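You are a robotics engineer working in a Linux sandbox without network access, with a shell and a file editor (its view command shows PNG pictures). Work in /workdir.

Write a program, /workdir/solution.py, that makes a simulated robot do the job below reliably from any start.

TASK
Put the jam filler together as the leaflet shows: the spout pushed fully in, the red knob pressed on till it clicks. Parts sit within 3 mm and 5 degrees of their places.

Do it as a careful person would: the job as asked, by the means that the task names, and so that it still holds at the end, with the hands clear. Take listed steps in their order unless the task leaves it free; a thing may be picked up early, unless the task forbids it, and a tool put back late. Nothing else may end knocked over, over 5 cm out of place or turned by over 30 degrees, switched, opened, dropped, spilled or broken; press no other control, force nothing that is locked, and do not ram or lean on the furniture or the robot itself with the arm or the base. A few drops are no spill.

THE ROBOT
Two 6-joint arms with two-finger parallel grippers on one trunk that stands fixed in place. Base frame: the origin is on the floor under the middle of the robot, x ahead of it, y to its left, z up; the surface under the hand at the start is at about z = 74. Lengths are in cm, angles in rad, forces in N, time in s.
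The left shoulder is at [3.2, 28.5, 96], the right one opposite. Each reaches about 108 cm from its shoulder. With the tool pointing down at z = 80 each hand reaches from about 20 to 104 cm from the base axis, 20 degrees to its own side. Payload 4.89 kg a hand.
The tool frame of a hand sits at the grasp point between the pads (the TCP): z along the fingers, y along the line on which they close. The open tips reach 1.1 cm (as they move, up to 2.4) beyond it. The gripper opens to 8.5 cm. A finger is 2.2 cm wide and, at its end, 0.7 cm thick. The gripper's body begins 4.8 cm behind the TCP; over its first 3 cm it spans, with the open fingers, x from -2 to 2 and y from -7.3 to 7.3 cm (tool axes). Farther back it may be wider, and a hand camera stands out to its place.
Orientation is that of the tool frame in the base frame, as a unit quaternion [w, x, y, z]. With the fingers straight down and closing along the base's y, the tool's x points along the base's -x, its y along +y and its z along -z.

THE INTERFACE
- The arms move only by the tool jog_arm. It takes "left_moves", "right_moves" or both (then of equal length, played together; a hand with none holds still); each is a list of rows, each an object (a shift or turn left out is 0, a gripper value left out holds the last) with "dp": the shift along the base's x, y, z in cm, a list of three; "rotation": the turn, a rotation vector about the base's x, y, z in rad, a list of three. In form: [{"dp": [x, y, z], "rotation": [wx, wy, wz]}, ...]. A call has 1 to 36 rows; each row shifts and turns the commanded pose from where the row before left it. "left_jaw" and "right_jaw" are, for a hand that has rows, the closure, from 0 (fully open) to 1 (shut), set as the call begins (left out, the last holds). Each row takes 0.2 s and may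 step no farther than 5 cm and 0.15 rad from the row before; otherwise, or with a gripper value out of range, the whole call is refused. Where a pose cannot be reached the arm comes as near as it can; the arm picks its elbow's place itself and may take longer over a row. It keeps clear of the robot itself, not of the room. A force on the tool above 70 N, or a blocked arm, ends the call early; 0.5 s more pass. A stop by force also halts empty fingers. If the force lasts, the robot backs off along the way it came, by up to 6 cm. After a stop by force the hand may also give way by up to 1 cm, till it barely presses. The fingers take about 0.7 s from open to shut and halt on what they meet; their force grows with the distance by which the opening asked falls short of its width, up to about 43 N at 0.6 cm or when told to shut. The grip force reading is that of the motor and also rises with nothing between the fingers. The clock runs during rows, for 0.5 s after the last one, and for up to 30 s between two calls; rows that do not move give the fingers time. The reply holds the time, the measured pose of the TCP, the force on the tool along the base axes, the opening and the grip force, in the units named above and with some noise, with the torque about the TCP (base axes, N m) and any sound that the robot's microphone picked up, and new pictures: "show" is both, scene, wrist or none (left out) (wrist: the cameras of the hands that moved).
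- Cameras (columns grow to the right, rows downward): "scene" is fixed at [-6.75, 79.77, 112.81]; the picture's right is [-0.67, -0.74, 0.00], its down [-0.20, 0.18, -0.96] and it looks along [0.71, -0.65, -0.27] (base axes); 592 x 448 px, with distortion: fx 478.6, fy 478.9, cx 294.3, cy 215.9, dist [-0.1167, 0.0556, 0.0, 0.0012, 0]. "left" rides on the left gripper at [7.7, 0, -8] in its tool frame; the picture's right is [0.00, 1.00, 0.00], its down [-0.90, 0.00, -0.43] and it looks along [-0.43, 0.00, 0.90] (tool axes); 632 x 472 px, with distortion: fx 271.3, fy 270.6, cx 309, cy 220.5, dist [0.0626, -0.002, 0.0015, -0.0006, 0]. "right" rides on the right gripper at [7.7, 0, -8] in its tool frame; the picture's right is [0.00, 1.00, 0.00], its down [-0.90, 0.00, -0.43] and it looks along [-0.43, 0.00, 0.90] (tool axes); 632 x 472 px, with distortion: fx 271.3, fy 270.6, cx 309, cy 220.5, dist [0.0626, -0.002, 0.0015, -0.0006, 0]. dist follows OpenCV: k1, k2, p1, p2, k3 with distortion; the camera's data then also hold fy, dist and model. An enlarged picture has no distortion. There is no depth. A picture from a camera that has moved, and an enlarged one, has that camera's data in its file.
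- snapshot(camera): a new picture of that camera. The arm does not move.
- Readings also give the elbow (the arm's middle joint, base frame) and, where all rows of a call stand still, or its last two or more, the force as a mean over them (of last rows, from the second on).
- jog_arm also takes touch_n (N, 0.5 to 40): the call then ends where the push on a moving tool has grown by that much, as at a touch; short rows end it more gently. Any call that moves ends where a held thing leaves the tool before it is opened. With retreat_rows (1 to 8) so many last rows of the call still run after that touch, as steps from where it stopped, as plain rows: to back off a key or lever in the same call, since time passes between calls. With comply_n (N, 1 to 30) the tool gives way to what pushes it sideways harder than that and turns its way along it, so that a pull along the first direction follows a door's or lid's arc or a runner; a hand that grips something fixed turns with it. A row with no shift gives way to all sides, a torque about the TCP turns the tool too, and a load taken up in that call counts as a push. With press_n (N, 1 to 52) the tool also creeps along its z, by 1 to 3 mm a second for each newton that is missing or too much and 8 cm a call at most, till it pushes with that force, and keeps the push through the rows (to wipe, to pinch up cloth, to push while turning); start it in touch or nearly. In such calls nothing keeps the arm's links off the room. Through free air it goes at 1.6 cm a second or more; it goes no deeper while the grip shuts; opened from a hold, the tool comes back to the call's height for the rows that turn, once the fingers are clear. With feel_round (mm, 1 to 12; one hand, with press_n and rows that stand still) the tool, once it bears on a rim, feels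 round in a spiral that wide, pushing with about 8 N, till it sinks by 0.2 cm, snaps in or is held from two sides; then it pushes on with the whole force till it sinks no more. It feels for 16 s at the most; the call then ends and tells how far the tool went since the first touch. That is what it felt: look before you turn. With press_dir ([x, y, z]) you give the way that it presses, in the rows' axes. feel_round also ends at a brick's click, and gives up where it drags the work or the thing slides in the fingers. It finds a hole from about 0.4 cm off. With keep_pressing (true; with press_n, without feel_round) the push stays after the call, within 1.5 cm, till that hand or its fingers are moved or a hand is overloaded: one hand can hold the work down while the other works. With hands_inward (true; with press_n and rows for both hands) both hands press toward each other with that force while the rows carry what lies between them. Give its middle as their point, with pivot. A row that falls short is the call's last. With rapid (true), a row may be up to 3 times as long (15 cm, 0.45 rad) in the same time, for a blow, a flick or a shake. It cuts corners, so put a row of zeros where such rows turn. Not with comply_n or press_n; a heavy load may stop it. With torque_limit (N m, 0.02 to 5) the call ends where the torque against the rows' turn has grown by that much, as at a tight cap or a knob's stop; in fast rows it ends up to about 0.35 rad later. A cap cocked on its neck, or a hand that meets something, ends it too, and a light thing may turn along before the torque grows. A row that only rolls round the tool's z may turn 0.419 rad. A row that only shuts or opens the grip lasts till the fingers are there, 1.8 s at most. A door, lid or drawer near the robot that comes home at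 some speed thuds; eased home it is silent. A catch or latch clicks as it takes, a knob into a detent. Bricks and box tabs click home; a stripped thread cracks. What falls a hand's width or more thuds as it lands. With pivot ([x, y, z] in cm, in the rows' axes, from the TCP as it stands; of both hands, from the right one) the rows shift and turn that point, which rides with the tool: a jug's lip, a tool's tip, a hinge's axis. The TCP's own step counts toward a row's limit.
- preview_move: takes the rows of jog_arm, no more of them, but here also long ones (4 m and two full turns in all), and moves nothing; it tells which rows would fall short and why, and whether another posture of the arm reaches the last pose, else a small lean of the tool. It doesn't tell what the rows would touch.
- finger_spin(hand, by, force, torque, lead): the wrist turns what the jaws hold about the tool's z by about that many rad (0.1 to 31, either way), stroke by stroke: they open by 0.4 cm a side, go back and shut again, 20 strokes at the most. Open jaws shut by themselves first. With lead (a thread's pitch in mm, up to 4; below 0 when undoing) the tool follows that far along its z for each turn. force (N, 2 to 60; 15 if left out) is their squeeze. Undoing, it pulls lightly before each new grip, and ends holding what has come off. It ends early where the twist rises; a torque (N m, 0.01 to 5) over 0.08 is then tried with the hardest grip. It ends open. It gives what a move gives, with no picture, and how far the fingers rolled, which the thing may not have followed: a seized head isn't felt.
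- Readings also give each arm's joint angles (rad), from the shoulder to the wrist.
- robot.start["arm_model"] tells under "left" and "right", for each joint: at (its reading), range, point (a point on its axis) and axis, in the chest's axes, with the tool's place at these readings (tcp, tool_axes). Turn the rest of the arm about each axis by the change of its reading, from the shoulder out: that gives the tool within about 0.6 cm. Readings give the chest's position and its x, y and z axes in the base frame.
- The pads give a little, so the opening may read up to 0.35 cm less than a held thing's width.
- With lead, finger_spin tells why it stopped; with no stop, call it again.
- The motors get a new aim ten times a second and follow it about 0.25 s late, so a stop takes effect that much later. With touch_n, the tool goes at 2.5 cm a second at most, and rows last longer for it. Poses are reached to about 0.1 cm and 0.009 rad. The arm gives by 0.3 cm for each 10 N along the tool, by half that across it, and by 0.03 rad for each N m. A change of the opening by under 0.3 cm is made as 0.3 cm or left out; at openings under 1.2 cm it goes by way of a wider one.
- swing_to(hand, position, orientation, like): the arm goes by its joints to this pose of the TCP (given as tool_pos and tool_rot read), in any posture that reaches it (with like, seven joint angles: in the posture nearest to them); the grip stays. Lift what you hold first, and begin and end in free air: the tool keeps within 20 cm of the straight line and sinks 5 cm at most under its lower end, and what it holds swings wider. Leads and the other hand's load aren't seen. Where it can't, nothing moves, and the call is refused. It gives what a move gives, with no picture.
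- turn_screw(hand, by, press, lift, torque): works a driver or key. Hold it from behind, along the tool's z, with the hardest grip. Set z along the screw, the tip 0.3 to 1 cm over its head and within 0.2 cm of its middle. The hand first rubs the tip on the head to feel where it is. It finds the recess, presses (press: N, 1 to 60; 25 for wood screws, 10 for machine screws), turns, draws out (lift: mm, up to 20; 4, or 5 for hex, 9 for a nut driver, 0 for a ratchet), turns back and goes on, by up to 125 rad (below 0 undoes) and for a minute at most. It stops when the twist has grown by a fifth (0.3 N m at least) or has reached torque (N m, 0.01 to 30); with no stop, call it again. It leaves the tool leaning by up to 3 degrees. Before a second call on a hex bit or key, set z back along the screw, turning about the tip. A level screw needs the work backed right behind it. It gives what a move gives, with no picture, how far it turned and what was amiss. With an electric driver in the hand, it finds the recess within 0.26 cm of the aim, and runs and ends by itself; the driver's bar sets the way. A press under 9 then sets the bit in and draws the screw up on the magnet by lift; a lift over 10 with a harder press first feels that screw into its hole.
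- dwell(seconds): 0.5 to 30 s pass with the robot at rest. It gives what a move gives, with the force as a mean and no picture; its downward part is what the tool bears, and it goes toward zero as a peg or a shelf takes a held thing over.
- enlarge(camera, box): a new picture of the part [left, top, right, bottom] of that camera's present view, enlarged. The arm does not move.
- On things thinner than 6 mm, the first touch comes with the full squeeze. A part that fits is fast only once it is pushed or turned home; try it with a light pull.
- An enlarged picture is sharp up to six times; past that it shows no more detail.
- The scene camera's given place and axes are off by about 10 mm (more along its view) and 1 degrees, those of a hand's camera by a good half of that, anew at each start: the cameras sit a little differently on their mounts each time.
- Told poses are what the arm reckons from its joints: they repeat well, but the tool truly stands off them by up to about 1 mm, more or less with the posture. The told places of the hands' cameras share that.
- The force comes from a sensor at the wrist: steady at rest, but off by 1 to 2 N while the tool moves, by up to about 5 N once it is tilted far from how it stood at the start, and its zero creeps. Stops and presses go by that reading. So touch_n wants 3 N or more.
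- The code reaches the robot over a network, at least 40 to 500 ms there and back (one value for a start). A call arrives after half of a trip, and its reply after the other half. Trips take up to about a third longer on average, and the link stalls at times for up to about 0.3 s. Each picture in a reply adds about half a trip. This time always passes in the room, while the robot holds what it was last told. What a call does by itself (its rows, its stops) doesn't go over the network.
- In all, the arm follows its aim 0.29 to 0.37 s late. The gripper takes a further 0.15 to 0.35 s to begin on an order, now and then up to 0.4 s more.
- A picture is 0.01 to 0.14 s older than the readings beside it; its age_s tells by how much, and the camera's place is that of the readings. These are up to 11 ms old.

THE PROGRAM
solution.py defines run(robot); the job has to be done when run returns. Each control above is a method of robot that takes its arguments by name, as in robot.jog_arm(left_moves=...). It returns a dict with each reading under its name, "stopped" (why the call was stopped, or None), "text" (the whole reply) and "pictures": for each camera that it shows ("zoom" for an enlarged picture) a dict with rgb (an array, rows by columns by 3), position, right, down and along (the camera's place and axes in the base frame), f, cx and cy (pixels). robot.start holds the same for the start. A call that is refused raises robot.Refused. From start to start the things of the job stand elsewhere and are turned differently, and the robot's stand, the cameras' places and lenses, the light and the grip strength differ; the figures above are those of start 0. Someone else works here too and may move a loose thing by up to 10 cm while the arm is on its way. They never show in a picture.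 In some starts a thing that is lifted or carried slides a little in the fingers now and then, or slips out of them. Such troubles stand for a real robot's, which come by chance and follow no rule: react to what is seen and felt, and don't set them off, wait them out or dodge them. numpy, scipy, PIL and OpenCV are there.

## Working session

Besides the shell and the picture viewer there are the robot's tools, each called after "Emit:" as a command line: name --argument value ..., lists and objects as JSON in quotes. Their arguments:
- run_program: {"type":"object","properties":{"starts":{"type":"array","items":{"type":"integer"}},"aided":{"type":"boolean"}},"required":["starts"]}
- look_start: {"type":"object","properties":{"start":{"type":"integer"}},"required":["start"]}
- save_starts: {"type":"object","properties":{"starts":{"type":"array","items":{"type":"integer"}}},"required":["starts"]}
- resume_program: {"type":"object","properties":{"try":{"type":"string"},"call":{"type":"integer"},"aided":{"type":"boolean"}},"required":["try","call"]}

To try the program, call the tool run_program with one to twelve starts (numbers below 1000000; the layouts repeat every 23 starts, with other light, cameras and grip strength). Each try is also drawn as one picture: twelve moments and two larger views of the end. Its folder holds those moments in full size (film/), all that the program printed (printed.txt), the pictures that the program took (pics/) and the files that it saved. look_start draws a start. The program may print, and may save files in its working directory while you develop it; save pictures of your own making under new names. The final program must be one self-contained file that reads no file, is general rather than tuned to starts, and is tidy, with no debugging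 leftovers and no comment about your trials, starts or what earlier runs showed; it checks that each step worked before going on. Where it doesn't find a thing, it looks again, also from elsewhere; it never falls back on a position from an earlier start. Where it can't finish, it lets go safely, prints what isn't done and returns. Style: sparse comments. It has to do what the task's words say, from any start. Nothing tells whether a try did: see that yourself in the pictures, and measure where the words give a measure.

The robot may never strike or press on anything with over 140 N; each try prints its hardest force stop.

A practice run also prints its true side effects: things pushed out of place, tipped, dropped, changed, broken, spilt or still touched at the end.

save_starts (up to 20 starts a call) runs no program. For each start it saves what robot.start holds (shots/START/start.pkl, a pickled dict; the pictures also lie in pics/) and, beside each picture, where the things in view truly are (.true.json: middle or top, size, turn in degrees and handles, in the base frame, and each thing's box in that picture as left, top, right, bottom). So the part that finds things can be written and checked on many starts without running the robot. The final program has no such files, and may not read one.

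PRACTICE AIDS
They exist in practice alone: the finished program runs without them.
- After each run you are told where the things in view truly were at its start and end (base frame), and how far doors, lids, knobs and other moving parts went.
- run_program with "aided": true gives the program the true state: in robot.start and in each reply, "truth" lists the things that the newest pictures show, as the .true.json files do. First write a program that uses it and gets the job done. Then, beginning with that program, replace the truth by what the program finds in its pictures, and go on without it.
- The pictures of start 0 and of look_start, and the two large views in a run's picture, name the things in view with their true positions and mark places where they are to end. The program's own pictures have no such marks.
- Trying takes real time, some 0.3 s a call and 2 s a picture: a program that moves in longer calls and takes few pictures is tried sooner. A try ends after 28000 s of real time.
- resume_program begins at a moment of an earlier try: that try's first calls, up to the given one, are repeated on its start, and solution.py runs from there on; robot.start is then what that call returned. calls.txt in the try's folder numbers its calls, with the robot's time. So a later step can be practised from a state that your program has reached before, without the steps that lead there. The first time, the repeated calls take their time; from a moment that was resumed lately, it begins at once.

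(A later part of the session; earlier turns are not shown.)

```bash
cd /workdir; ls dev runs | head -100; wc -l dev/p*.py dev/xdbg.py; grep -v watch runs/019_start0/printed.txt | head -200
```

```text
dev:
b1.py
ba.py
build.sh
c1.py
g1.py
g2.py
g3.py
m1.py
m2.pkl
m2.py
m3.pkl
m3.py
m4.py
m5.py
m6.pkl
m6.py
m7.py
m8.py
m9.py
mont.py
off.py
p1_geom.py
p2_view.py
p3_things.py
p4_robot.py
p5_hand.py
p6_find.py
p7_plan.py
p8_job.py
s1.py
s2.py
s3.py
s4.py
t1.py
tab.py
x0.py
x1.py
x2.py
x3.py
x4.py
x5.py
x6.py
x7.py
x8.py
x9.py
xdata.py
xdbg.py

runs:
003_start0
004_start0
005_start0
006_start0
006_start15
006_start2
007_start0
008_start0
009_start0
010_start0
011_start0
012_start0
013_start0
014_start0
015_start0
016_start0
017_start1
017_start10
017_start3
017_start6
017_start7
017_start8
018_start48
018_start57
018_start58
018_start59
018_start60
018_start61
018_start62
018_start63
018_start65
018_start66
018_start68
019_start0
  254 dev/p1_geom.py
  228 dev/p2_view.py
  115 dev/p3_things.py
  109 dev/p4_robot.py
  199 dev/p5_hand.py
  179 dev/p6_find.py
  131 dev/p7_plan.py
  381 dev/p8_job.py
   85 dev/xdbg.py
 1681 total
[38 59s 136r] stock {'ball': ([-12.0, 13.0, 1.8], 0), 'plunger': ([2.9, 12.0, 6.3], 0), 'spout': ([-13.5, 1.1, 2.0], 91)}
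[41 82s 174r] scene [0.49, 0.49, 0.49, 0.49, 0.49, 0.49, 0.43, 0.43, 0.43, 0.43, 0.43, 0.43] [0.571, -0.658, 0.126, -0.007, 0.013, 0.002] pump [75.98, -6.08, 75.18]
[45 93s 189r] inspect ball True [0.77, 0.67] [-11.9, 13.0, 1.8] [0.0, 0.0, 1.0] err[0.05, -0.03, 0.03] tilt 0/0 alt 0.0
[45 93s 193r] plan ball:right w1.6 th0 sp2 p0.0 z[-0.0, -0.0, -1.0]
[53 113s 223r] picked 0.7 moved [-0.11, -0.04, -0.04] open 1.6 42.1
[60 126s 256r] aligned ball [0.45, 0.57] dhold [-0.07, -0.08, 0.01] 0.0 err[0.02, -0.05, -0.1] tilt 0/1 off [-0.07, 0.02, -0.08] z [0.0, 0.0, -1.0]
[61 130s 262r] pushed True release 5.7 at [-0.06, 0.01, 5.76] F [-0.2  0.   0.8]
[66 136s 276r] seated ball True err[-0.02, -0.08, -0.02] tilt 0/124
[78 158s 360r] stock {'plunger': ([2.9, 12.0, 6.3], 0), 'spout': ([-13.6, 1.1, 2.0], 91), 'cover': ([-9.9, -20.6, 1.4], 0), 'knob': ([-15.9, 19.6, 1.5], 10), 'hopper': ([7.6, -21.0, 4.0], 0), 'spring': ([-9.6, 18.1, 1.7], 4)}
[83 197s 411r] inspect spring True [0.31, 0.31] [-9.5, 18.3, 1.4] [0.01, 0.0, 1.0] err[0.06, -0.02, -0.17] tilt 0/0 alt 0.07
[83 197s 412r] plan spring:left w2.1 th0 sp2 p0.0 z[-0.0, -0.0, -1.0]
[90 218s 444r] picked 0.3 moved [-0.06, -0.02, -0.02] open 2.04 42.4
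[97 228s 473r] aligned spring [0.24, 0.23] dhold [0.2, 0.04, -0.14] 1.2 err[0.01, -0.11, -0.0] tilt 0/1 off [0.22, -0.02, 0.01] z [-0.0, -0.0, -1.0]
[98 231s 480r]    jog left F [-0.6, 0.4, 0.0] open 2.04 stopped in row 10 (left hand): the force on the tool changed by as much as was asked; the  []
[100 234s 484r]    jog left F [-0.5, 0.6, 0.3] open 2.04 stopped in row 5 (left hand): the force on the tool changed by as much as was asked; the c []
[102 236s 490r]    jog left F [-0.7, 0.8, 0.5] open 2.04 stopped in row 5 (left hand): the force on the tool changed by as much as was asked; the c []
[104 239s 497r]    jog left F [-1.4, 0.3, 0.4] open 2.04 stopped in row 5 (left hand): the force on the tool changed by as much as was asked; the c []
[106 241s 503r]    jog left F [-1.4, 0.7, 0.2] open 2.04 stopped in row 5 (left hand): the force on the tool changed by as much as was asked; the c []
[108 244s 509r]    jog left F [-0.6, 1.0, 0.7] open 2.04 stopped in row 5 (left hand): the force on the tool changed by as much as was asked; the c []
[109 245s 511r] pushed False release 3.7 at [0.13, -0.09, 5.14] F [-0.2  0.  -0.4]
[113 252s 529r] aligned spring [0.26, 0.19] dhold [0.0, -0.05, 0.01] 1.8 err[0.04, -0.01, 0.48] tilt 2/1 off [0.19, -0.12, -0.05] z [0.0, 0.0, -1.0]
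[114 255s 535r]    jog left F [-0.8, 0.3, 1.0] open 1.99 stopped in row 10 (left hand): the force on the tool changed by as much as was asked; the  []
[116 257s 541r]    jog left F [-0.9, 0.7, 0.6] open 1.99 stopped in row 5 (left hand): the force on the tool changed by as much as was asked; the c []
[118 260s 545r]    jog left F [-1.1, 0.7, 0.9] open 1.99 stopped in row 5 (left hand): the force on the tool changed by as much as was asked; the c []
[120 262s 552r]    jog left F [-1.1, 0.9, 0.7] open 1.99 stopped in row 5 (left hand): the force on the tool changed by as much as was asked; the c []
[122 265s 559r]    jog left F [-1.1, 0.6, 0.5] open 1.99 stopped in row 5 (left hand): the force on the tool changed by as much as was asked; the c []
[124 268s 564r]    jog left F [-1.1, 0.4, -0.3] open 1.99 stopped in row 5 (left hand): the force on the tool changed by as much as was asked; the c []
[125 269s 566r] pushed False release 3.7 at [0.07, -0.06, 5.06] F [-0.6  0.3 -0.2]
[129 275s 584r] aligned spring [0.27, 0.21] dhold [0.0, 0.03, -0.03] 1.4 err[-0.0, -0.05, 0.37] tilt 1/1 off [0.21, -0.11, 0.03] z [-0.0, -0.0, -1.0]
[130 278s 590r]    jog left F [-1.2, 0.6, 0.6] open 1.99 stopped in row 9 (left hand): the force on the tool changed by as much as was asked; the c []
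[132 280s 595r]    jog left F [-0.9, 0.7, 0.5] open 1.99 stopped in row 5 (left hand): the force on the tool changed by as much as was asked; the c []
[134 283s 601r]    jog left F [-0.6, 0.4, 0.8] open 1.99 stopped in row 5 (left hand): the force on the tool changed by as much as was asked; the c []
[136 286s 608r]    jog left F [-0.9, 0.2, 1.0] open 1.99 stopped in row 5 (left hand): the force on the tool changed by as much as was asked; the c []
[138 288s 614r]    jog left F [-0.8, 0.3, 0.8] open 1.99 stopped in row 5 (left hand): the force on the tool changed by as much as was asked; the c []
[140 291s 620r]    jog left F [-0.3, 0.1, 0.3] open 1.99 stopped in row 5 (left hand): the force on the tool changed by as much as was asked; the c []
[141 292s 622r] pushed False release 3.7 at [0.4, -0.1, 5.25] F [-0.5  0.3 -0.6]
the spring does not go in
[144 306s 653r]    jog left F [-0.5, 0.2, 0.5] open 1.99 stopped in row 29 (left hand): the force on the tool changed by as much as was asked; the  []
[146 310s 658r] set down
[150 316s 674r] inspect spring True [0.26, 0.2] [0.5, 19.9, 1.4] [-0.0, -0.01, 1.0] err[0.09, -0.1, -0.21] tilt 1/0 alt 0.08
[150 316s 675r] plan spring:left w2.1 th0 sp2 p0.0 z[0.0, 0.0, -1.0]
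[157 337s 704r] picked 0.29 moved [-0.02, 0.06, -0.01] open 2.04 42.8
[165 351s 740r] aligned spring [0.3, 0.19] dhold [0.23, 0.03, -0.4] 1.3 err[-0.01, -0.09, 0.06] tilt 1/1 off [-0.0, -0.01, -0.02] z [-0.0, -0.0, -1.0]
[166 355s 748r] pushed True release 4.1 at [-0.03, 0.04, 4.11] F [-0.5  0.3  0.2]
[171 362s 760r] seated spring True err[-0.02, -0.08, -0.02] tilt 0/0
[175 368s 772r] inspect plunger True [0.66, 0.62] [3.0, 12.0, 6.3] [-0.0, 0.0, 1.0] err[0.02, -0.08, 0.01] tilt 0/0 alt 0.0
[175 368s 772r] plan plunger:left w1.2 th0 sp2 p0.0 z[0.0, -0.0, -1.0]
[182 383s 795r] picked 0.73 moved [-0.04, 0.02, 0.0] open 1.2 43.0
[189 392s 818r] aligned plunger [0.55, 0.65] dhold [-0.08, 0.04, -0.01] 0.4 err[-0.06, -0.04, -0.02] tilt 0/0 off [-0.18, -0.03, -0.0] z [-0.0, -0.0, -1.0]
[190 397s 828r]    jog left F [-0.7, 0.8, 1.0] open 1.2 stopped in row 22 (left hand): the force on the tool changed by as much as was asked; the  []
[190 397s 828r] pushed True release 0 at [-0.03, -0.01, -0.0] F [-0.7  0.8  1. ]
[195 406s 844r] seated plunger True [0.73, 0.64] [-0.03, -0.05, 0.0] 0.2 err[-0.05, -0.03, -0.01] tilt 0/0
[200 426s 871r] inspect hopper True [0.66, 0.7] [7.6, -21.0, 4.0] [0.0, 0.0, 1.0] err[-0.03, -0.1, -0.01] tilt 0/0 alt 0.0
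[200 426s 876r] plan hopper:left w0.4 th-40 sp2 p0.6 z[0.6, -0.3, -0.8]
[208 450s 906r] picked 0.51 moved [-0.01, 0.01, 0.04] open 0.53 40.9
the pump is not where it was
[216 471s 954r]    jog left F [0.3, 0.4, 3.8] open 0.53 stopped in row 30 (left hand): the force on the tool changed by as much as was asked; the  []
[218 474s 959r] set down
[223 490s 978r] inspect hopper True [0.66, 0.38] [-5.4, 16.0, 4.0] [-0.01, 0.0, 1.0] err[0.03, 0.02, -0.02] tilt 1/0 alt 0.0
[223 490s 985r] plan hopper:left w0.4 th-40 sp2 p0.6 z[0.6, -0.1, -0.8]
[230 511s 1012r] picked 0.51 moved [0.03, -0.08, 0.03] open 0.55 41.1
the pump is not where it was
[238 530s 1054r]    jog left F [0.3, -0.2, 3.8] open 0.55 stopped in row 29 (left hand): the force on the tool changed by as much as was asked; the  []
[240 534s 1059r] set down
[244 543s 1072r] inspect hopper True [0.56, 0.64] [-5.3, 16.1, 4.1] [0.0, 0.0, 1.0] err[0.05, 0.1, 0.05] tilt 0/0 alt 0.0
[244 543s 1077r] plan hopper:left w0.4 th-40 sp2 p0.6 z[0.6, -0.1, -0.8]
[251 564s 1101r] picked 0.57 moved [-0.01, -0.12, -0.05] open 0.55 41.4
the pump is not where it was
[259 584s 1140r]    jog left F [0.2, 0.3, 4.4] open 0.55 stopped in row 28 (left hand): the force on the tool changed by as much as was asked; the  []
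[261 587s 1145r] set down
[265 596s 1159r] inspect hopper True [0.62, 0.5] [-5.3, 16.1, 4.0] [-0.01, -0.0, 1.0] err[-0.01, 0.01, 0.03] tilt 0/0 alt 0.0
[265 596s 1163r] plan hopper:left w0.4 th-40 sp2 p0.6 z[0.6, -0.1, -0.8]
[272 616s 1189r] picked 0.56 moved [0.05, -0.07, -0.02] open 0.55 41.5
[279 624s 1209r] aligned hopper [0.71, 0.67] dhold [-0.15, -0.2, -0.08] 2.0 err[-0.0, -0.15, -0.05] tilt 1/0 off [0.18, 0.1, -0.0] z [0.6, -0.2, -0.8]
[286 635s 1229r] aligned hopper [0.85, 0.52] dhold [0.02, -0.0, 0.0] 0.2 err[0.03, -0.09, -0.01] tilt 0/0 off [0.25, 0.08, 0.01] z [0.6, -0.2, -0.8]
[287 640s 1240r] pushed True release 0 at [0.1, 0.07, -0.04] F [0.7 0.6 5. ]
[292 650s 1254r] seated hopper True [0.75, 0.49] [0.08, 0.05, 0.0] 0.1 err[-0.04, -0.04, -0.01] tilt 0/0
[297 665s 1274r] inspect cover True [0.69, 0.73] [-9.9, -20.6, 1.5] [0.0, 0.0, 1.0] err[-0.05, -0.1, 0.03] tilt 0/0 alt 0.0
[297 665s 1274r] plan cover:right w2.6 th0 sp2 p0.0 z[-0.0, -0.0, -1.0]
[304 678s 1292r] picked 0.77 moved [0.03, -0.0, -0.02] open 2.52 42.7
[311 688s 1318r] aligned cover [0.72, 0.81] dhold [-0.04, -0.06, 0.01] 0.3 err[0.03, -0.11, 0.04] tilt 0/0 off [-0.08, 0.03, 0.04] z [0.0, -0.0, -1.0]
[313 699s 1339r]    jog right F [0.1, -0.1, 0.9] open 2.52 stopped in row 22 (right hand): the force on the tool changed by as much as was asked; the []
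[313 699s 1339r] pushed True release 0 at [-0.07, -0.02, 0.02] F [ 0.1 -0.1  0.9]
[318 705s 1349r] seated cover True [0.76, 0.87] [-0.06, -0.01, -0.0] 0.1 err[0.02, -0.09, -0.02] tilt 0/0
[324 724s 1374r] inspect knob False [0.72, 0.12] [-15.9, 19.7, 1.5] [-0.09, 0.09, 0.99] err[-0.02, -0.01, 0.01] tilt 7/0 alt 0.25
[335 743s 1409r] stock {'spout': ([-13.5, 1.1, 2.0], 90), 'knob': ([-15.9, 19.6, 1.6], 10)}
[340 761s 1433r] inspect knob True [0.66, 0.64] [-15.8, 19.7, 1.6] [-0.01, -0.0, 1.0] err[0.07, 0.0, 0.06] tilt 1/0 alt 0.33
[340 761s 1433r] plan knob:right w3.6 th0 sp2 p0.0 z[0.0, 0.0, -1.0]
[348 780s 1457r] picked 0.68 moved [-0.1, -0.07, -0.04] open 3.55 42.4
[355 792s 1482r] aligned knob [0.56, 0.72] dhold [0.1, -0.06, -0.21] 1.5 err[-0.0, -0.14, 0.0] tilt 1/0 off [0.04, 0.02, -0.17] z [0.0, -0.0, -1.0]
[356 796s 1491r]    jog right F [-0.8, -0.8, 1.4] open 3.55 stopped in row 16 (right hand): the force on the tool changed by as much as was asked; the []
[356 796s 1491r] pushed True release 0.15 at [0.09, 0.08, 0.14] F [-0.8 -0.8  1.4]
[362 809s 1513r]    jog right F [-1.2, -0.7, 2.0] open 0.0 stopped in row 19 (right hand): the force on the tool changed by as much as was asked; the ['heard: snap']
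[363 811s 1516r] pressed True
[366 812s 1521r] seated knob True [0.84, 0.79] [-0.06, -0.04, -0.01] 0.8 err[-0.07, -0.02, -0.07] tilt 1/0
[370 821s 1536r] inspect spout True [0.55, 0.52] [-13.5, 1.1, 2.0] [0.0, -1.0, -0.0] err[-0.05, -0.06, -0.0] tilt 90/90 alt 0.0
[370 821s 1540r] plan spout:right w2.3 th60 sp2 p0.9 z[-0.0, 0.5, -0.9]
[377 838s 1564r] picked 0.52 moved [0.04, -0.07, -0.01] open 2.28 42.4
[384 849s 1586r] aligned spout [0.53, 0.51] dhold [0.07, -0.05, 0.22] 0.5 err[-0.05, -0.08, -0.0] tilt 90/90 off [0.07, 0.1, 0.13] z [0.5, 0.0, -0.9]
[385 852s 1592r]    jog right F [-1.9, -1.3, -0.9] open 2.28 stopped in row 12 (right hand): the force on the tool changed by as much as was asked; the []
[387 854s 1599r]    jog right F [-1.1, -0.9, -0.5] open 2.28 stopped in row 5 (right hand): the force on the tool changed by as much as was asked; the  []
[389 858s 1609r]    jog right F [-2.7, 0.3, 0.1] open 2.28 stopped in row 13 (right hand): the force on the tool changed by as much as was asked; the []
[389 858s 1609r] pushed True release 0 at [0.02, -0.01, 0.06] F [-2.7  0.3  0.1]
[394 866s 1624r] seated spout True [0.43, 0.66] [-0.02, 0.0, -0.17] 2.8 err[-0.03, -0.08, 0.02] tilt 93/93
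[396 872s 1631r] end
```

```bash
cd /workdir/dev; cat p1_geom.py p2_view.py
```

```text
import functools
import itertools

import cv2
import numpy as np
from scipy.optimize import least_squares
from scipy.spatial.transform import Rotation

X, Y, Z = np.eye(3)
RNG = np.random.default_rng(0)


# ---------------------------------------------------------------- geometry

def vec(*values):
    return np.array(values, float)


def unit(v):
    return v / np.maximum(np.linalg.norm(v, axis=-1, keepdims=True), 1e-9)


def length(v):
    return np.linalg.norm(v, axis=-1)


def rotation(w):
    return Rotation.from_rotvec(w).as_matrix()


def turn(axis, degrees):
    return rotation(np.radians(degrees) * axis)


def rotvec(R):
    return Rotation.from_matrix(R).as_rotvec()


def angle(a, b):
    return np.degrees(np.arccos(np.clip(unit(a) @ unit(b), -1, 1)))


def frame(position=(0, 0, 0), R=np.eye(3)):
    T = np.eye(4)
    T[:3, :3], T[:3, 3] = R, position
    return T


def bases(z, x):
    """Rotations whose z is as given and whose x is as near as can be."""
    z = unit(z)
    y = unit(np.cross(z, x))
    return np.stack([np.cross(y, z), y, z], -1)


def along(position, axis):
    return frame(position, bases(axis, X if abs(unit(axis)[2]) > 0.94 else Z))


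def inverse(T):
    return frame(-T[:3, :3].T @ T[:3, 3], T[:3, :3].T)


def apply(T, points):
    return np.asarray(points, float) @ T[:3, :3].T + T[:3, 3]


def carry(frames, points):
    """The points as placed by each of several frames."""
    return points @ frames[:, :3, :3].transpose(0, 2, 1) + frames[:, None, :3, 3]


def shifted(T, d):
    T = np.array(T)
    T[..., :3, 3] += d
    return T


def nudged(T, d, centre):
    """T shifted by d[:3] and turned by d[3:] about centre."""
    R = rotation(d[3:])
    return frame(centre + d[:3] + R @ (T[:3, 3] - centre), R @ T[:3, :3])


def difference(T, T0):
    return np.r_[T[:3, 3] - T0[:3, 3], rotvec(T[:3, :3] @ T0[:3, :3].T)]


def motion(A, B):
    """The least motion that takes A's origin and z axis to B's."""
    R = turn(unit(np.cross(A[:3, 2], B[:3, 2])), angle(A[:3, 2], B[:3, 2]))
    return frame(B[:3, 3] - R @ A[:3, 3], R)


def line_points(a, b, step):
    n = max(1, int(round(length(b - a) / step)))
    return a + np.outer((np.arange(n) + 0.5) / n, b - a), np.tile(unit(b - a), (n, 1))


class Lathe:
    """A solid of revolution about z; its (radius, height) outline runs up the outside."""
    CELL, RIM = 0.02, 1.5

    def __init__(self, outline, crease=20):
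        self.outline = p = np.array(outline, float)
        self.side = np.roll(p, -1, 0) - p
        self.normal = unit(self.side[:, ::-1] * (1, -1))
        self.real = p[:, 0] + np.roll(p[:, 0], -1) > 0
        self.sharp = (self.normal * np.roll(self.normal, 1, 0)).sum(1) < np.cos(np.radians(crease))
        self.low = vec(0, p[:, 1].min() - self.RIM)
        self.high = p.max(0) + self.RIM
        self.centre = vec(0, 0, (p[:, 1].min() + p[:, 1].max()) / 2)
        self.half = vec(p[:, 0].max(), p[:, 0].max(), np.ptp(p[:, 1]) / 2)
        self.radius = np.hypot(p[:, 0], p[:, 1] - self.centre[2]).max()

    def table(self):
        r, h = np.meshgrid(*(np.arange(a, b + 2 * self.CELL, self.CELL)
                             for a, b in zip(self.low, self.high)), indexing="ij")
        r = r + 1e-6
        near, inside = np.full(r.shape, np.inf), np.zeros(r.shape, bool)
        for (r0, h0), (dr, dh) in zip(self.outline[self.real], self.side[self.real]):
            t = np.clip(((r - r0) * dr + (h - h0) * dh) / (dr * dr + dh * dh), 0, 1)
            near = np.minimum(near, np.hypot(r - r0 - t * dr, h - h0 - t * dh))
            if dh:
                inside ^= ((h0 > h) != (h0 + dh > h)) & (r < r0 + (h - h0) * dr / dh)
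        return np.where(inside, -near, near).astype(np.float32)

    def distance(self, p):
        r, h = np.hypot(p[..., 0], p[..., 1]), p[..., 2]
        rc, hc = np.minimum(r, self.high[0]), np.clip(h, self.low[1], self.high[1])
        i, j = (rc / self.CELL + 0.5).astype(int), ((hc - self.low[1]) / self.CELL + 0.5).astype(int)
        return self.table[i, j] + np.hypot(r - rc, h - hc)

    def edges(self, eye, step):
        """Points and tangents of the creases and the outline, as seen from eye."""
        found = []
        rho, phi = np.hypot(eye[0], eye[1]) + 1e-9, np.arctan2(eye[1], eye[0])
        for i, (r, h) in enumerate(self.outline):
            if r > 0:
                n = max(10, int(2 * np.pi * r / step))
                a = (np.arange(n) + 0.37 * i) * 2 * np.pi / n
                if not self.sharp[i]:
                    sight = np.column_stack([rho * np.cos(a - phi) - r, np.full(n, eye[2] - h)])
                    a = a[(sight @ self.normal[i]) * (sight @ self.normal[i - 1]) < 0]
                c, s = np.cos(a), np.sin(a)
                found.append((np.column_stack([r * c, r * s, h + 0 * a]), np.column_stack([-s, c, 0 * a])))
            (nr, nh), (dr, dh) = self.normal[i], self.side[i]
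            if self.real[i] and nr > 0.05:
                k = (nr * r - nh * (eye[2] - h)) / (nr * rho)
                for a in (phi + np.arccos(k), phi - np.arccos(k)) if abs(k) < 1 else ():
                    out = vec(np.cos(a), np.sin(a), 0)
                    found.append(line_points(out * r + Z * h, out * (r + dr) + Z * (h + dh), step))
        return [np.vstack(part) for part in zip(*found)]

    def surface(self, step):
        rings = np.vstack([np.vstack([p, line_points(p, p + s, step)[0]]) if length(s) > step else p
                           for p, s in zip(self.outline[self.real], self.side[self.real])])
        points = []
        for r, h in rings:
            a = np.linspace(0, 2 * np.pi, max(1, int(2 * np.pi * r / step + 0.9)), endpoint=False)
            points.append(np.column_stack([r * np.cos(a), r * np.sin(a), h + 0 * a]))
        return np.vstack(points)


class Block:
    """A box between two corners; its drawn edges stop short of the rounded corners."""

    def __init__(self, low, high, corner=0.0):
        self.low, self.high, self.corner = vec(*low), vec(*high), corner
        self.centre, self.half = (self.low + self.high) / 2, (self.high - self.low) / 2
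        self.radius = length(self.half)

    def distance(self, p):
        q = np.abs(p - self.centre) - self.half
        return length(np.maximum(q, 0)) + np.minimum(q.max(-1), 0)

    def grid(self, step, inset=0.0):
        reach = np.maximum(self.half - inset, 0)
        axes = [np.linspace(-r, r, 1 + int(np.ceil(2 * r / step - 0.1))) for r in reach]
        return self.centre + np.array(list(itertools.product(*axes)))

    def edges(self, eye, step):
        found = []
        for k, u, v in itertools.product(range(2 if self.corner else 3), (-1, 1), (-1, 1)):
            middle = self.centre + np.roll((0, u, v), k) * self.half
            reach = np.eye(3)[k] * (self.half[k] - self.corner)
            found.append(line_points(middle - reach, middle + reach, 2 * step))
        return [np.vstack(part) for part in zip(*found)]


class Body:
    """Shapes at fixed places in one frame."""

    def __init__(self, *shapes):
        self.shapes = [s if isinstance(s, tuple) else (s, np.eye(4)) for s in shapes]
        self.into = [inverse(T) for _, T in self.shapes]
        self.centre = apply(self.shapes[0][1], self.shapes[0][0].centre)
        self.radius = max(length(apply(T, s.centre) - self.centre) + s.radius for s, T in self.shapes)

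    def distance(self, p):
        return np.min([s.distance(apply(T, p)) for (s, _), T in zip(self.shapes, self.into)], 0)

    def edges(self, eye, step):
        found = []
        for (shape, T), into in zip(self.shapes, self.into):
            points, tangents = shape.edges(apply(into, eye), step)
            found.append((apply(T, points), tangents @ T[:3, :3].T))
        return [np.vstack(part) for part in zip(*found)]


def hidden(shape, points, eye, depth=0.025):
    """Which sight lines from the points to the eye pass through the shape."""
    ray = unit(eye - points)
    middle = ((shape.centre - points) * ray).sum(1)
    half = np.sqrt(np.maximum(shape.radius ** 2 - ((shape.centre - points) ** 2).sum(1) + middle ** 2, 0))
    t, end = np.maximum(middle - half, 0.06), np.minimum(middle + half, length(eye - points) - 1)
    blocked = np.zeros(len(points), bool)
    live = np.flatnonzero(t < end)
    while len(live):
        ahead = t[live, None] + np.arange(4) * 0.08
        d = shape.distance(points[live, None] + ahead[..., None] * ray[live, None])
        blocked[live] = d.min(1) < -depth
        t[live] = ahead[:, -1] + np.maximum(0.7 * d[:, -1], 0.1)
        live = live[~blocked[live] & (t[live] < end[live])]
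    return blocked


class Coil:
    """A helical wire along z whose ends are closed."""

    def __init__(self, radius, wire, height, turns, dead):
        self.r, self.wire, self.turns, self.dead = radius, wire, turns, dead
        self.rise = height - 2 * wire
        self.centre, self.radius = vec(0, 0, height / 2), np.hypot(radius + wire, height / 2)
        self.spacing = 2.6 * self.radius

    def height(self, turns):
        return self.wire + self.rise * np.clip((turns - self.dead) / (self.turns - 2 * self.dead), 0, 1)

    def distance(self, p):
        turns = np.arctan2(p[..., 1], p[..., 0])[..., None] / (2 * np.pi) + np.arange(int(self.turns) + 2)
        gap = np.abs(p[..., 2:] - self.height(turns)) + 9 * ((turns < 0) | (turns > self.turns))
        return np.hypot(np.hypot(p[..., 0], p[..., 1]) - self.r, gap.min(-1)) - self.wire

    def edges(self, eye, step):
        turns = np.arange(0, self.turns, step / (2 * np.pi * self.r))
        a = 2 * np.pi * turns
        line = np.column_stack([self.r * np.cos(a), self.r * np.sin(a), self.height(turns)])
        ahead = np.column_stack([self.r * np.cos(a + 0.01), self.r * np.sin(a + 0.01),
                                 self.height(turns + 0.005 / np.pi)])
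        tangents = unit(ahead - line)
        side = self.wire * unit(np.cross(tangents, eye - line))
        return np.vstack([line + side, line - side]), np.vstack([tangents, tangents])


# ---------------------------------------------------------------- pictures and edge fitting

class View:
    """An enlarged picture, its camera and the things that may block its sight."""

    def __init__(self, picture, mount=np.eye(4), blinds=()):
        self.rgb = np.ascontiguousarray(picture["rgb"])
        self.f, self.c = picture["f"], vec(picture["cx"], picture["cy"])
        self.told = self.camera(picture)
        self.size = vec(*self.rgb.shape[1::-1])
        self.blinds, self.screens = list(blinds), []
        self.remount(mount)
        smooth = cv2.GaussianBlur(self.rgb.astype(np.float32), (0, 0), 0.9)
        gx, gy = (cv2.Scharr(smooth, -1, *d, scale=1 / 32) for d in ((1, 0), (0, 1)))
        self.tensor = np.dstack([(a * b).sum(2) for a, b in ((gx, gx), (gx, gy), (gy, gy))])
        self.grain = max(1.0, np.sqrt(np.percentile(self.tensor[..., 0] + self.tensor[..., 2], 40)))

    @staticmethod
    def camera(picture):
        axes = np.column_stack([picture["right"], picture["down"], picture["along"]])
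        return frame(picture["position"], rotation(rotvec(axes)))

    def remount(self, mount):
        self.T = self.told @ mount
        self.eye, self.R = self.T[:3, 3], self.T[:3, :3]

    def slide(self, d):
        self.T = shifted(self.T, d)
        self.eye, self.blinds = self.T[:3, 3], [(shape, shifted(T, d)) for shape, T in self.blinds]

    def project(self, points):
        q = (points - self.eye) @ self.R
        return q[..., :2] / np.maximum(q[..., 2:], 1e-3) * self.f + self.c

    def ray(self, pixels):
        q = (np.asarray(pixels, float) - self.c) / self.f
        return unit(np.concatenate([q, np.ones_like(q[..., :1])], -1) @ self.R.T)

    def on_level(self, pixels, z):
        ray = self.ray(pixels)
        return self.eye + ray * (z - self.eye[2]) / np.minimum(ray[..., 2:], -1e-3)

    def scale(self, point):
        """Pixels per cm at a point."""
        return self.f / max((point - self.eye) @ self.R[:, 2], 1.0)

    def sees(self, points, margin=3):
        uv = self.project(points)
        ok = ((uv > margin) & (uv < self.size - margin - 1)).all(1)
        for shape, T in self.blinds + self.screens:
            into = inverse(T)
            ok[ok] = ~hidden(shape, apply(into, points[ok]), apply(into, self.eye))
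        return ok

    def outline(self, shape, T, step):
        """The visible edge points of a shape, their pixels, and their normals in the picture."""
        eye = apply(inverse(T), self.eye)
        points, tangents = shape.edges(eye, step)
        keep = ~hidden(shape, points, eye)
        points, tangents = apply(T, points[keep]), tangents[keep] @ T[:3, :3].T
        keep = self.sees(points) & (np.abs((unit(points - self.eye) * tangents).sum(1)) < 0.97)
        points, tangents = points[keep], tangents[keep]
        uv = self.project(points)
        return points, uv, unit(self.project(points + 0.01 * tangents) - uv)[:, ::-1] * (1, -1)

    def sample(self, image, uv):
        return cv2.remap(image, uv.astype(np.float32), None, cv2.INTER_LINEAR)

    def busy(self):
        """How clearly each pixel lies on an edge, from 0 to 1."""
        excess = np.maximum(np.sqrt(self.tensor[..., 0] + self.tensor[..., 2]) / self.grain - 1.8, 0)
        return excess / (excess + 2)

    def directions(self, blur):
        """The edges' normals as double-angle vectors, blurred."""
        xx, xy, yy = np.moveaxis(self.tensor, 2, 0)
        field = np.dstack([xx - yy, 2 * xy]) * (self.busy / (xx + yy + 1e-6))[..., None]
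        return cv2.GaussianBlur(field, (0, 0), blur) * np.hypot(blur, 2)

    def crossings(self, uv, normals, reach):
        """Strength and exact offset of the picture's edges along each normal, for each pixel."""
        offsets = np.arange(-reach - 1, reach + 2)
        J = self.sample(self.tensor, uv[:, None] + offsets[:, None] * normals[:, None])
        nx, ny = normals[:, :1], normals[:, 1:]
        energy = np.maximum(J[..., 0] * nx * nx + 2 * J[..., 1] * nx * ny + J[..., 2] * ny * ny, 0)
        aligned = np.clip((energy / (J[..., 0] + J[..., 2] + 1e-6) - 0.72) / 0.18, 0, 1)[:, 1:-1]
        m = np.sqrt(energy) / self.grain
        a, b, c = m[:, :-2], m[:, 1:-1], m[:, 2:]
        excess = np.maximum(b - 1.2, 0)
        strength = ((b >= a) & (b > c)) * aligned * excess / (excess + 1.0)
        return strength, offsets[1:-1] + np.clip(0.5 * (a - c) / np.minimum(a - 2 * b + c, -1e-6), -0.5, 0.5)

    def slopes(self, points, normals, centre):
        """Pixels that each point moves along its normal for a shift, and a turn about centre."""
        q = (points - self.eye) @ self.R
        n = normals * self.f / q[:, 2:]
        g = np.column_stack([n, -(n * q[:, :2]).sum(1) / q[:, 2]]) @ self.R.T
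        return np.hstack([g, np.cross(points - centre, g)])


class Camera:
    """A camera on a carrier; mount is how it truly sits, as against what the robot tells."""

    def __init__(self, robot, name, carrier):
        picture = robot.start["pictures"][name]
        self.robot, self.name = robot, name
        self.lens, self.mount = inverse(carrier) @ View.camera(picture), np.eye(4)
        self.focal, self.middle = picture["f"], vec(picture["cx"], picture["cy"])
        self.size = vec(*picture["rgb"].shape[1::-1])

    def picture(self, carrier, blinds, point=None, radius=None):
        """An enlarged picture round a point, or the whole view."""
        half, centre = self.size / 2, self.size / 2
        if point is not None:
            q = apply(inverse(carrier @ self.lens @ self.mount), point)
            q[2] = max(q[2], 3.0)
            half = self.size * np.clip(self.focal * radius * length(q) / q[2] ** 2 / self.size[1], 1 / 12, 0.5)
            centre = np.clip(self.middle + self.focal * q[:2] / q[2], half, self.size - half)
        box = [int(round(v)) for v in (*(centre - half), *(centre + half))]
        return View(self.robot.enlarge(camera=self.name, box=box)["pictures"]["zoom"], self.mount, blinds)


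def widen(strength, sigma):
    out = strength.copy()
    for k in range(1, min(int(2.3 * sigma) + 1, strength.shape[1])):
        w = np.exp(-0.5 * (k / sigma) ** 2)
        np.maximum(out[:, k:], w * strength[:, :-k], out=out[:, k:])
        np.maximum(out[:, :-k], w * strength[:, k:], out=out[:, :-k])
    return out


def shares(uv, cell):
    """Weights by which edges that fall together in the picture count only once."""
    return 1 / np.maximum(1 - ((uv[:, None] - uv) ** 2).sum(2) / cell ** 2, 0).sum(1)


class Fit:
    """The pose near T at which a shape's edges best meet those of the views.

    The columns of freedom are the shifts and turns (about the shape's centre) that may be
    expected. The score is the share of the edges that are met, beyond chance.
    """

    def __init__(self, shape, T, views, freedom, search=True, points=260):
        self.shape, self.T, self.views, self.freedom = shape, T, views, freedom
        self.score, self.scores, self.count, self.information = 0.0, [], 0, np.zeros((6, 6))
        self.moved = np.zeros(freedom.shape[1])
        self.step = getattr(shape, "spacing", shape.radius) * 26 / points
        for scale in (1.0, 0.3) if search else ():
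            self.search(scale)
        for sigma in (1.6, 1.0):
            self.polish(sigma)

    @property
    def centre(self):
        return apply(self.T, self.shape.centre)

    def move(self, d):
        self.T = nudged(self.T, self.freedom @ d, self.centre)
        self.moved += d

    def measure(self, scale):
        traces = [(v, *v.outline(self.shape, self.T, self.step)) for v in self.views]
        traces = [t for t in traces if len(t[1]) >= 8]
        if not traces:
            return None
        J = np.vstack([v.slopes(p, n, self.centre) for v, p, _, n in traces])
        spread = scale * length(J @ self.freedom)
        reach = int(np.clip(2.5 * spread.max(), 9, 90))
        strength, offset = zip(*(v.crossings(uv, n, reach) for v, _, uv, n in traces))
        weights = [shares(uv, 1.3 * self.step * v.scale(self.centre)) for v, _, uv, _ in traces]
        return J, np.vstack(strength), np.vstack(offset), spread.mean(), weights

    def search(self, scale):
        data = self.measure(scale)
        if data is None:
            return
        J, strength, _, spread, weights = data
        weights = np.concatenate(weights, dtype=np.float32)
        J = (J @ self.freedom).astype(np.float32)
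        rows, width = np.arange(len(J)) * strength.shape[1], strength.shape[1]
        cloud = RNG.normal(size=(700, J.shape[1])) * scale
        cloud[0] = 0
        for stage in range(6):
            sigma = max(1.1, 0.22 * spread * 0.62 ** stage)
            table = widen(strength, sigma)
            table -= 0.7 * cv2.blur(table, (2 * int(4 * sigma) + 1, 1))
            table[:, [0, -1]] = 0
            index = np.clip((cloud.astype(np.float32) @ J.T + width / 2).astype(np.int32), 0, width - 1)
            merit = table.ravel()[index + rows] @ weights / weights.sum() - 0.002 * ((cloud + self.moved) ** 2).sum(1)
            best = cloud[np.argsort(-merit)[:30]]
            stir = (best[RNG.integers(30, size=320)] - best[RNG.integers(30, size=320)]) * 0.45
            stir += RNG.normal(size=stir.shape) * 0.12 * scale * 0.62 ** stage
            cloud = np.vstack([best, best[RNG.integers(30, size=320) ** 2 // 30] + stir])
        self.move(best[0])

    def polish(self, sigma):
        data = self.measure(0)
        if data is None:
            self.score, self.scores, self.count = 0.0, [], 0
            return
        J, strength, offset, _, weights = data
        A, d = J @ self.freedom, np.zeros(len(self.moved))
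        for _ in range(8):
            miss = offset - (A @ d)[:, None]
            pull = strength * np.exp(-0.5 * (miss / sigma) ** 2)
            pick = np.arange(len(A)), pull.argmax(1)
            w = pull[pick]
            H = A.T @ (A * w[:, None]) + np.eye(len(d))
            d += np.linalg.solve(H, A.T @ (w * miss[pick]) - self.moved - d)
        self.move(d)
        chance = widen(strength, sigma).mean(1)
        met = (w - chance) / (1 - chance)
        self.score, self.count = np.average(met, weights=np.concatenate(weights)), len(met)
        parts = np.split(met, np.cumsum([len(some) for some in weights])[:-1])
        self.scores = [np.average(part, weights=some) for part, some in zip(parts, weights)]
        self.information = J.T @ (J * w[:, None])


def freedom(shift, tilt=0.0, spin=0.0, axis=Z):
    """Expected shifts (cm, along the base axes), tilt of an axis and spin about it (degrees)."""
    B = np.zeros((6, 6))
    B[:3, :3] = np.diag(np.broadcast_to(shift, 3))
    B[3:, 3:] = along((0, 0, 0), axis)[:3, :3] * np.radians([tilt, tilt, spin])
    return B[:, B.any(0)]
```

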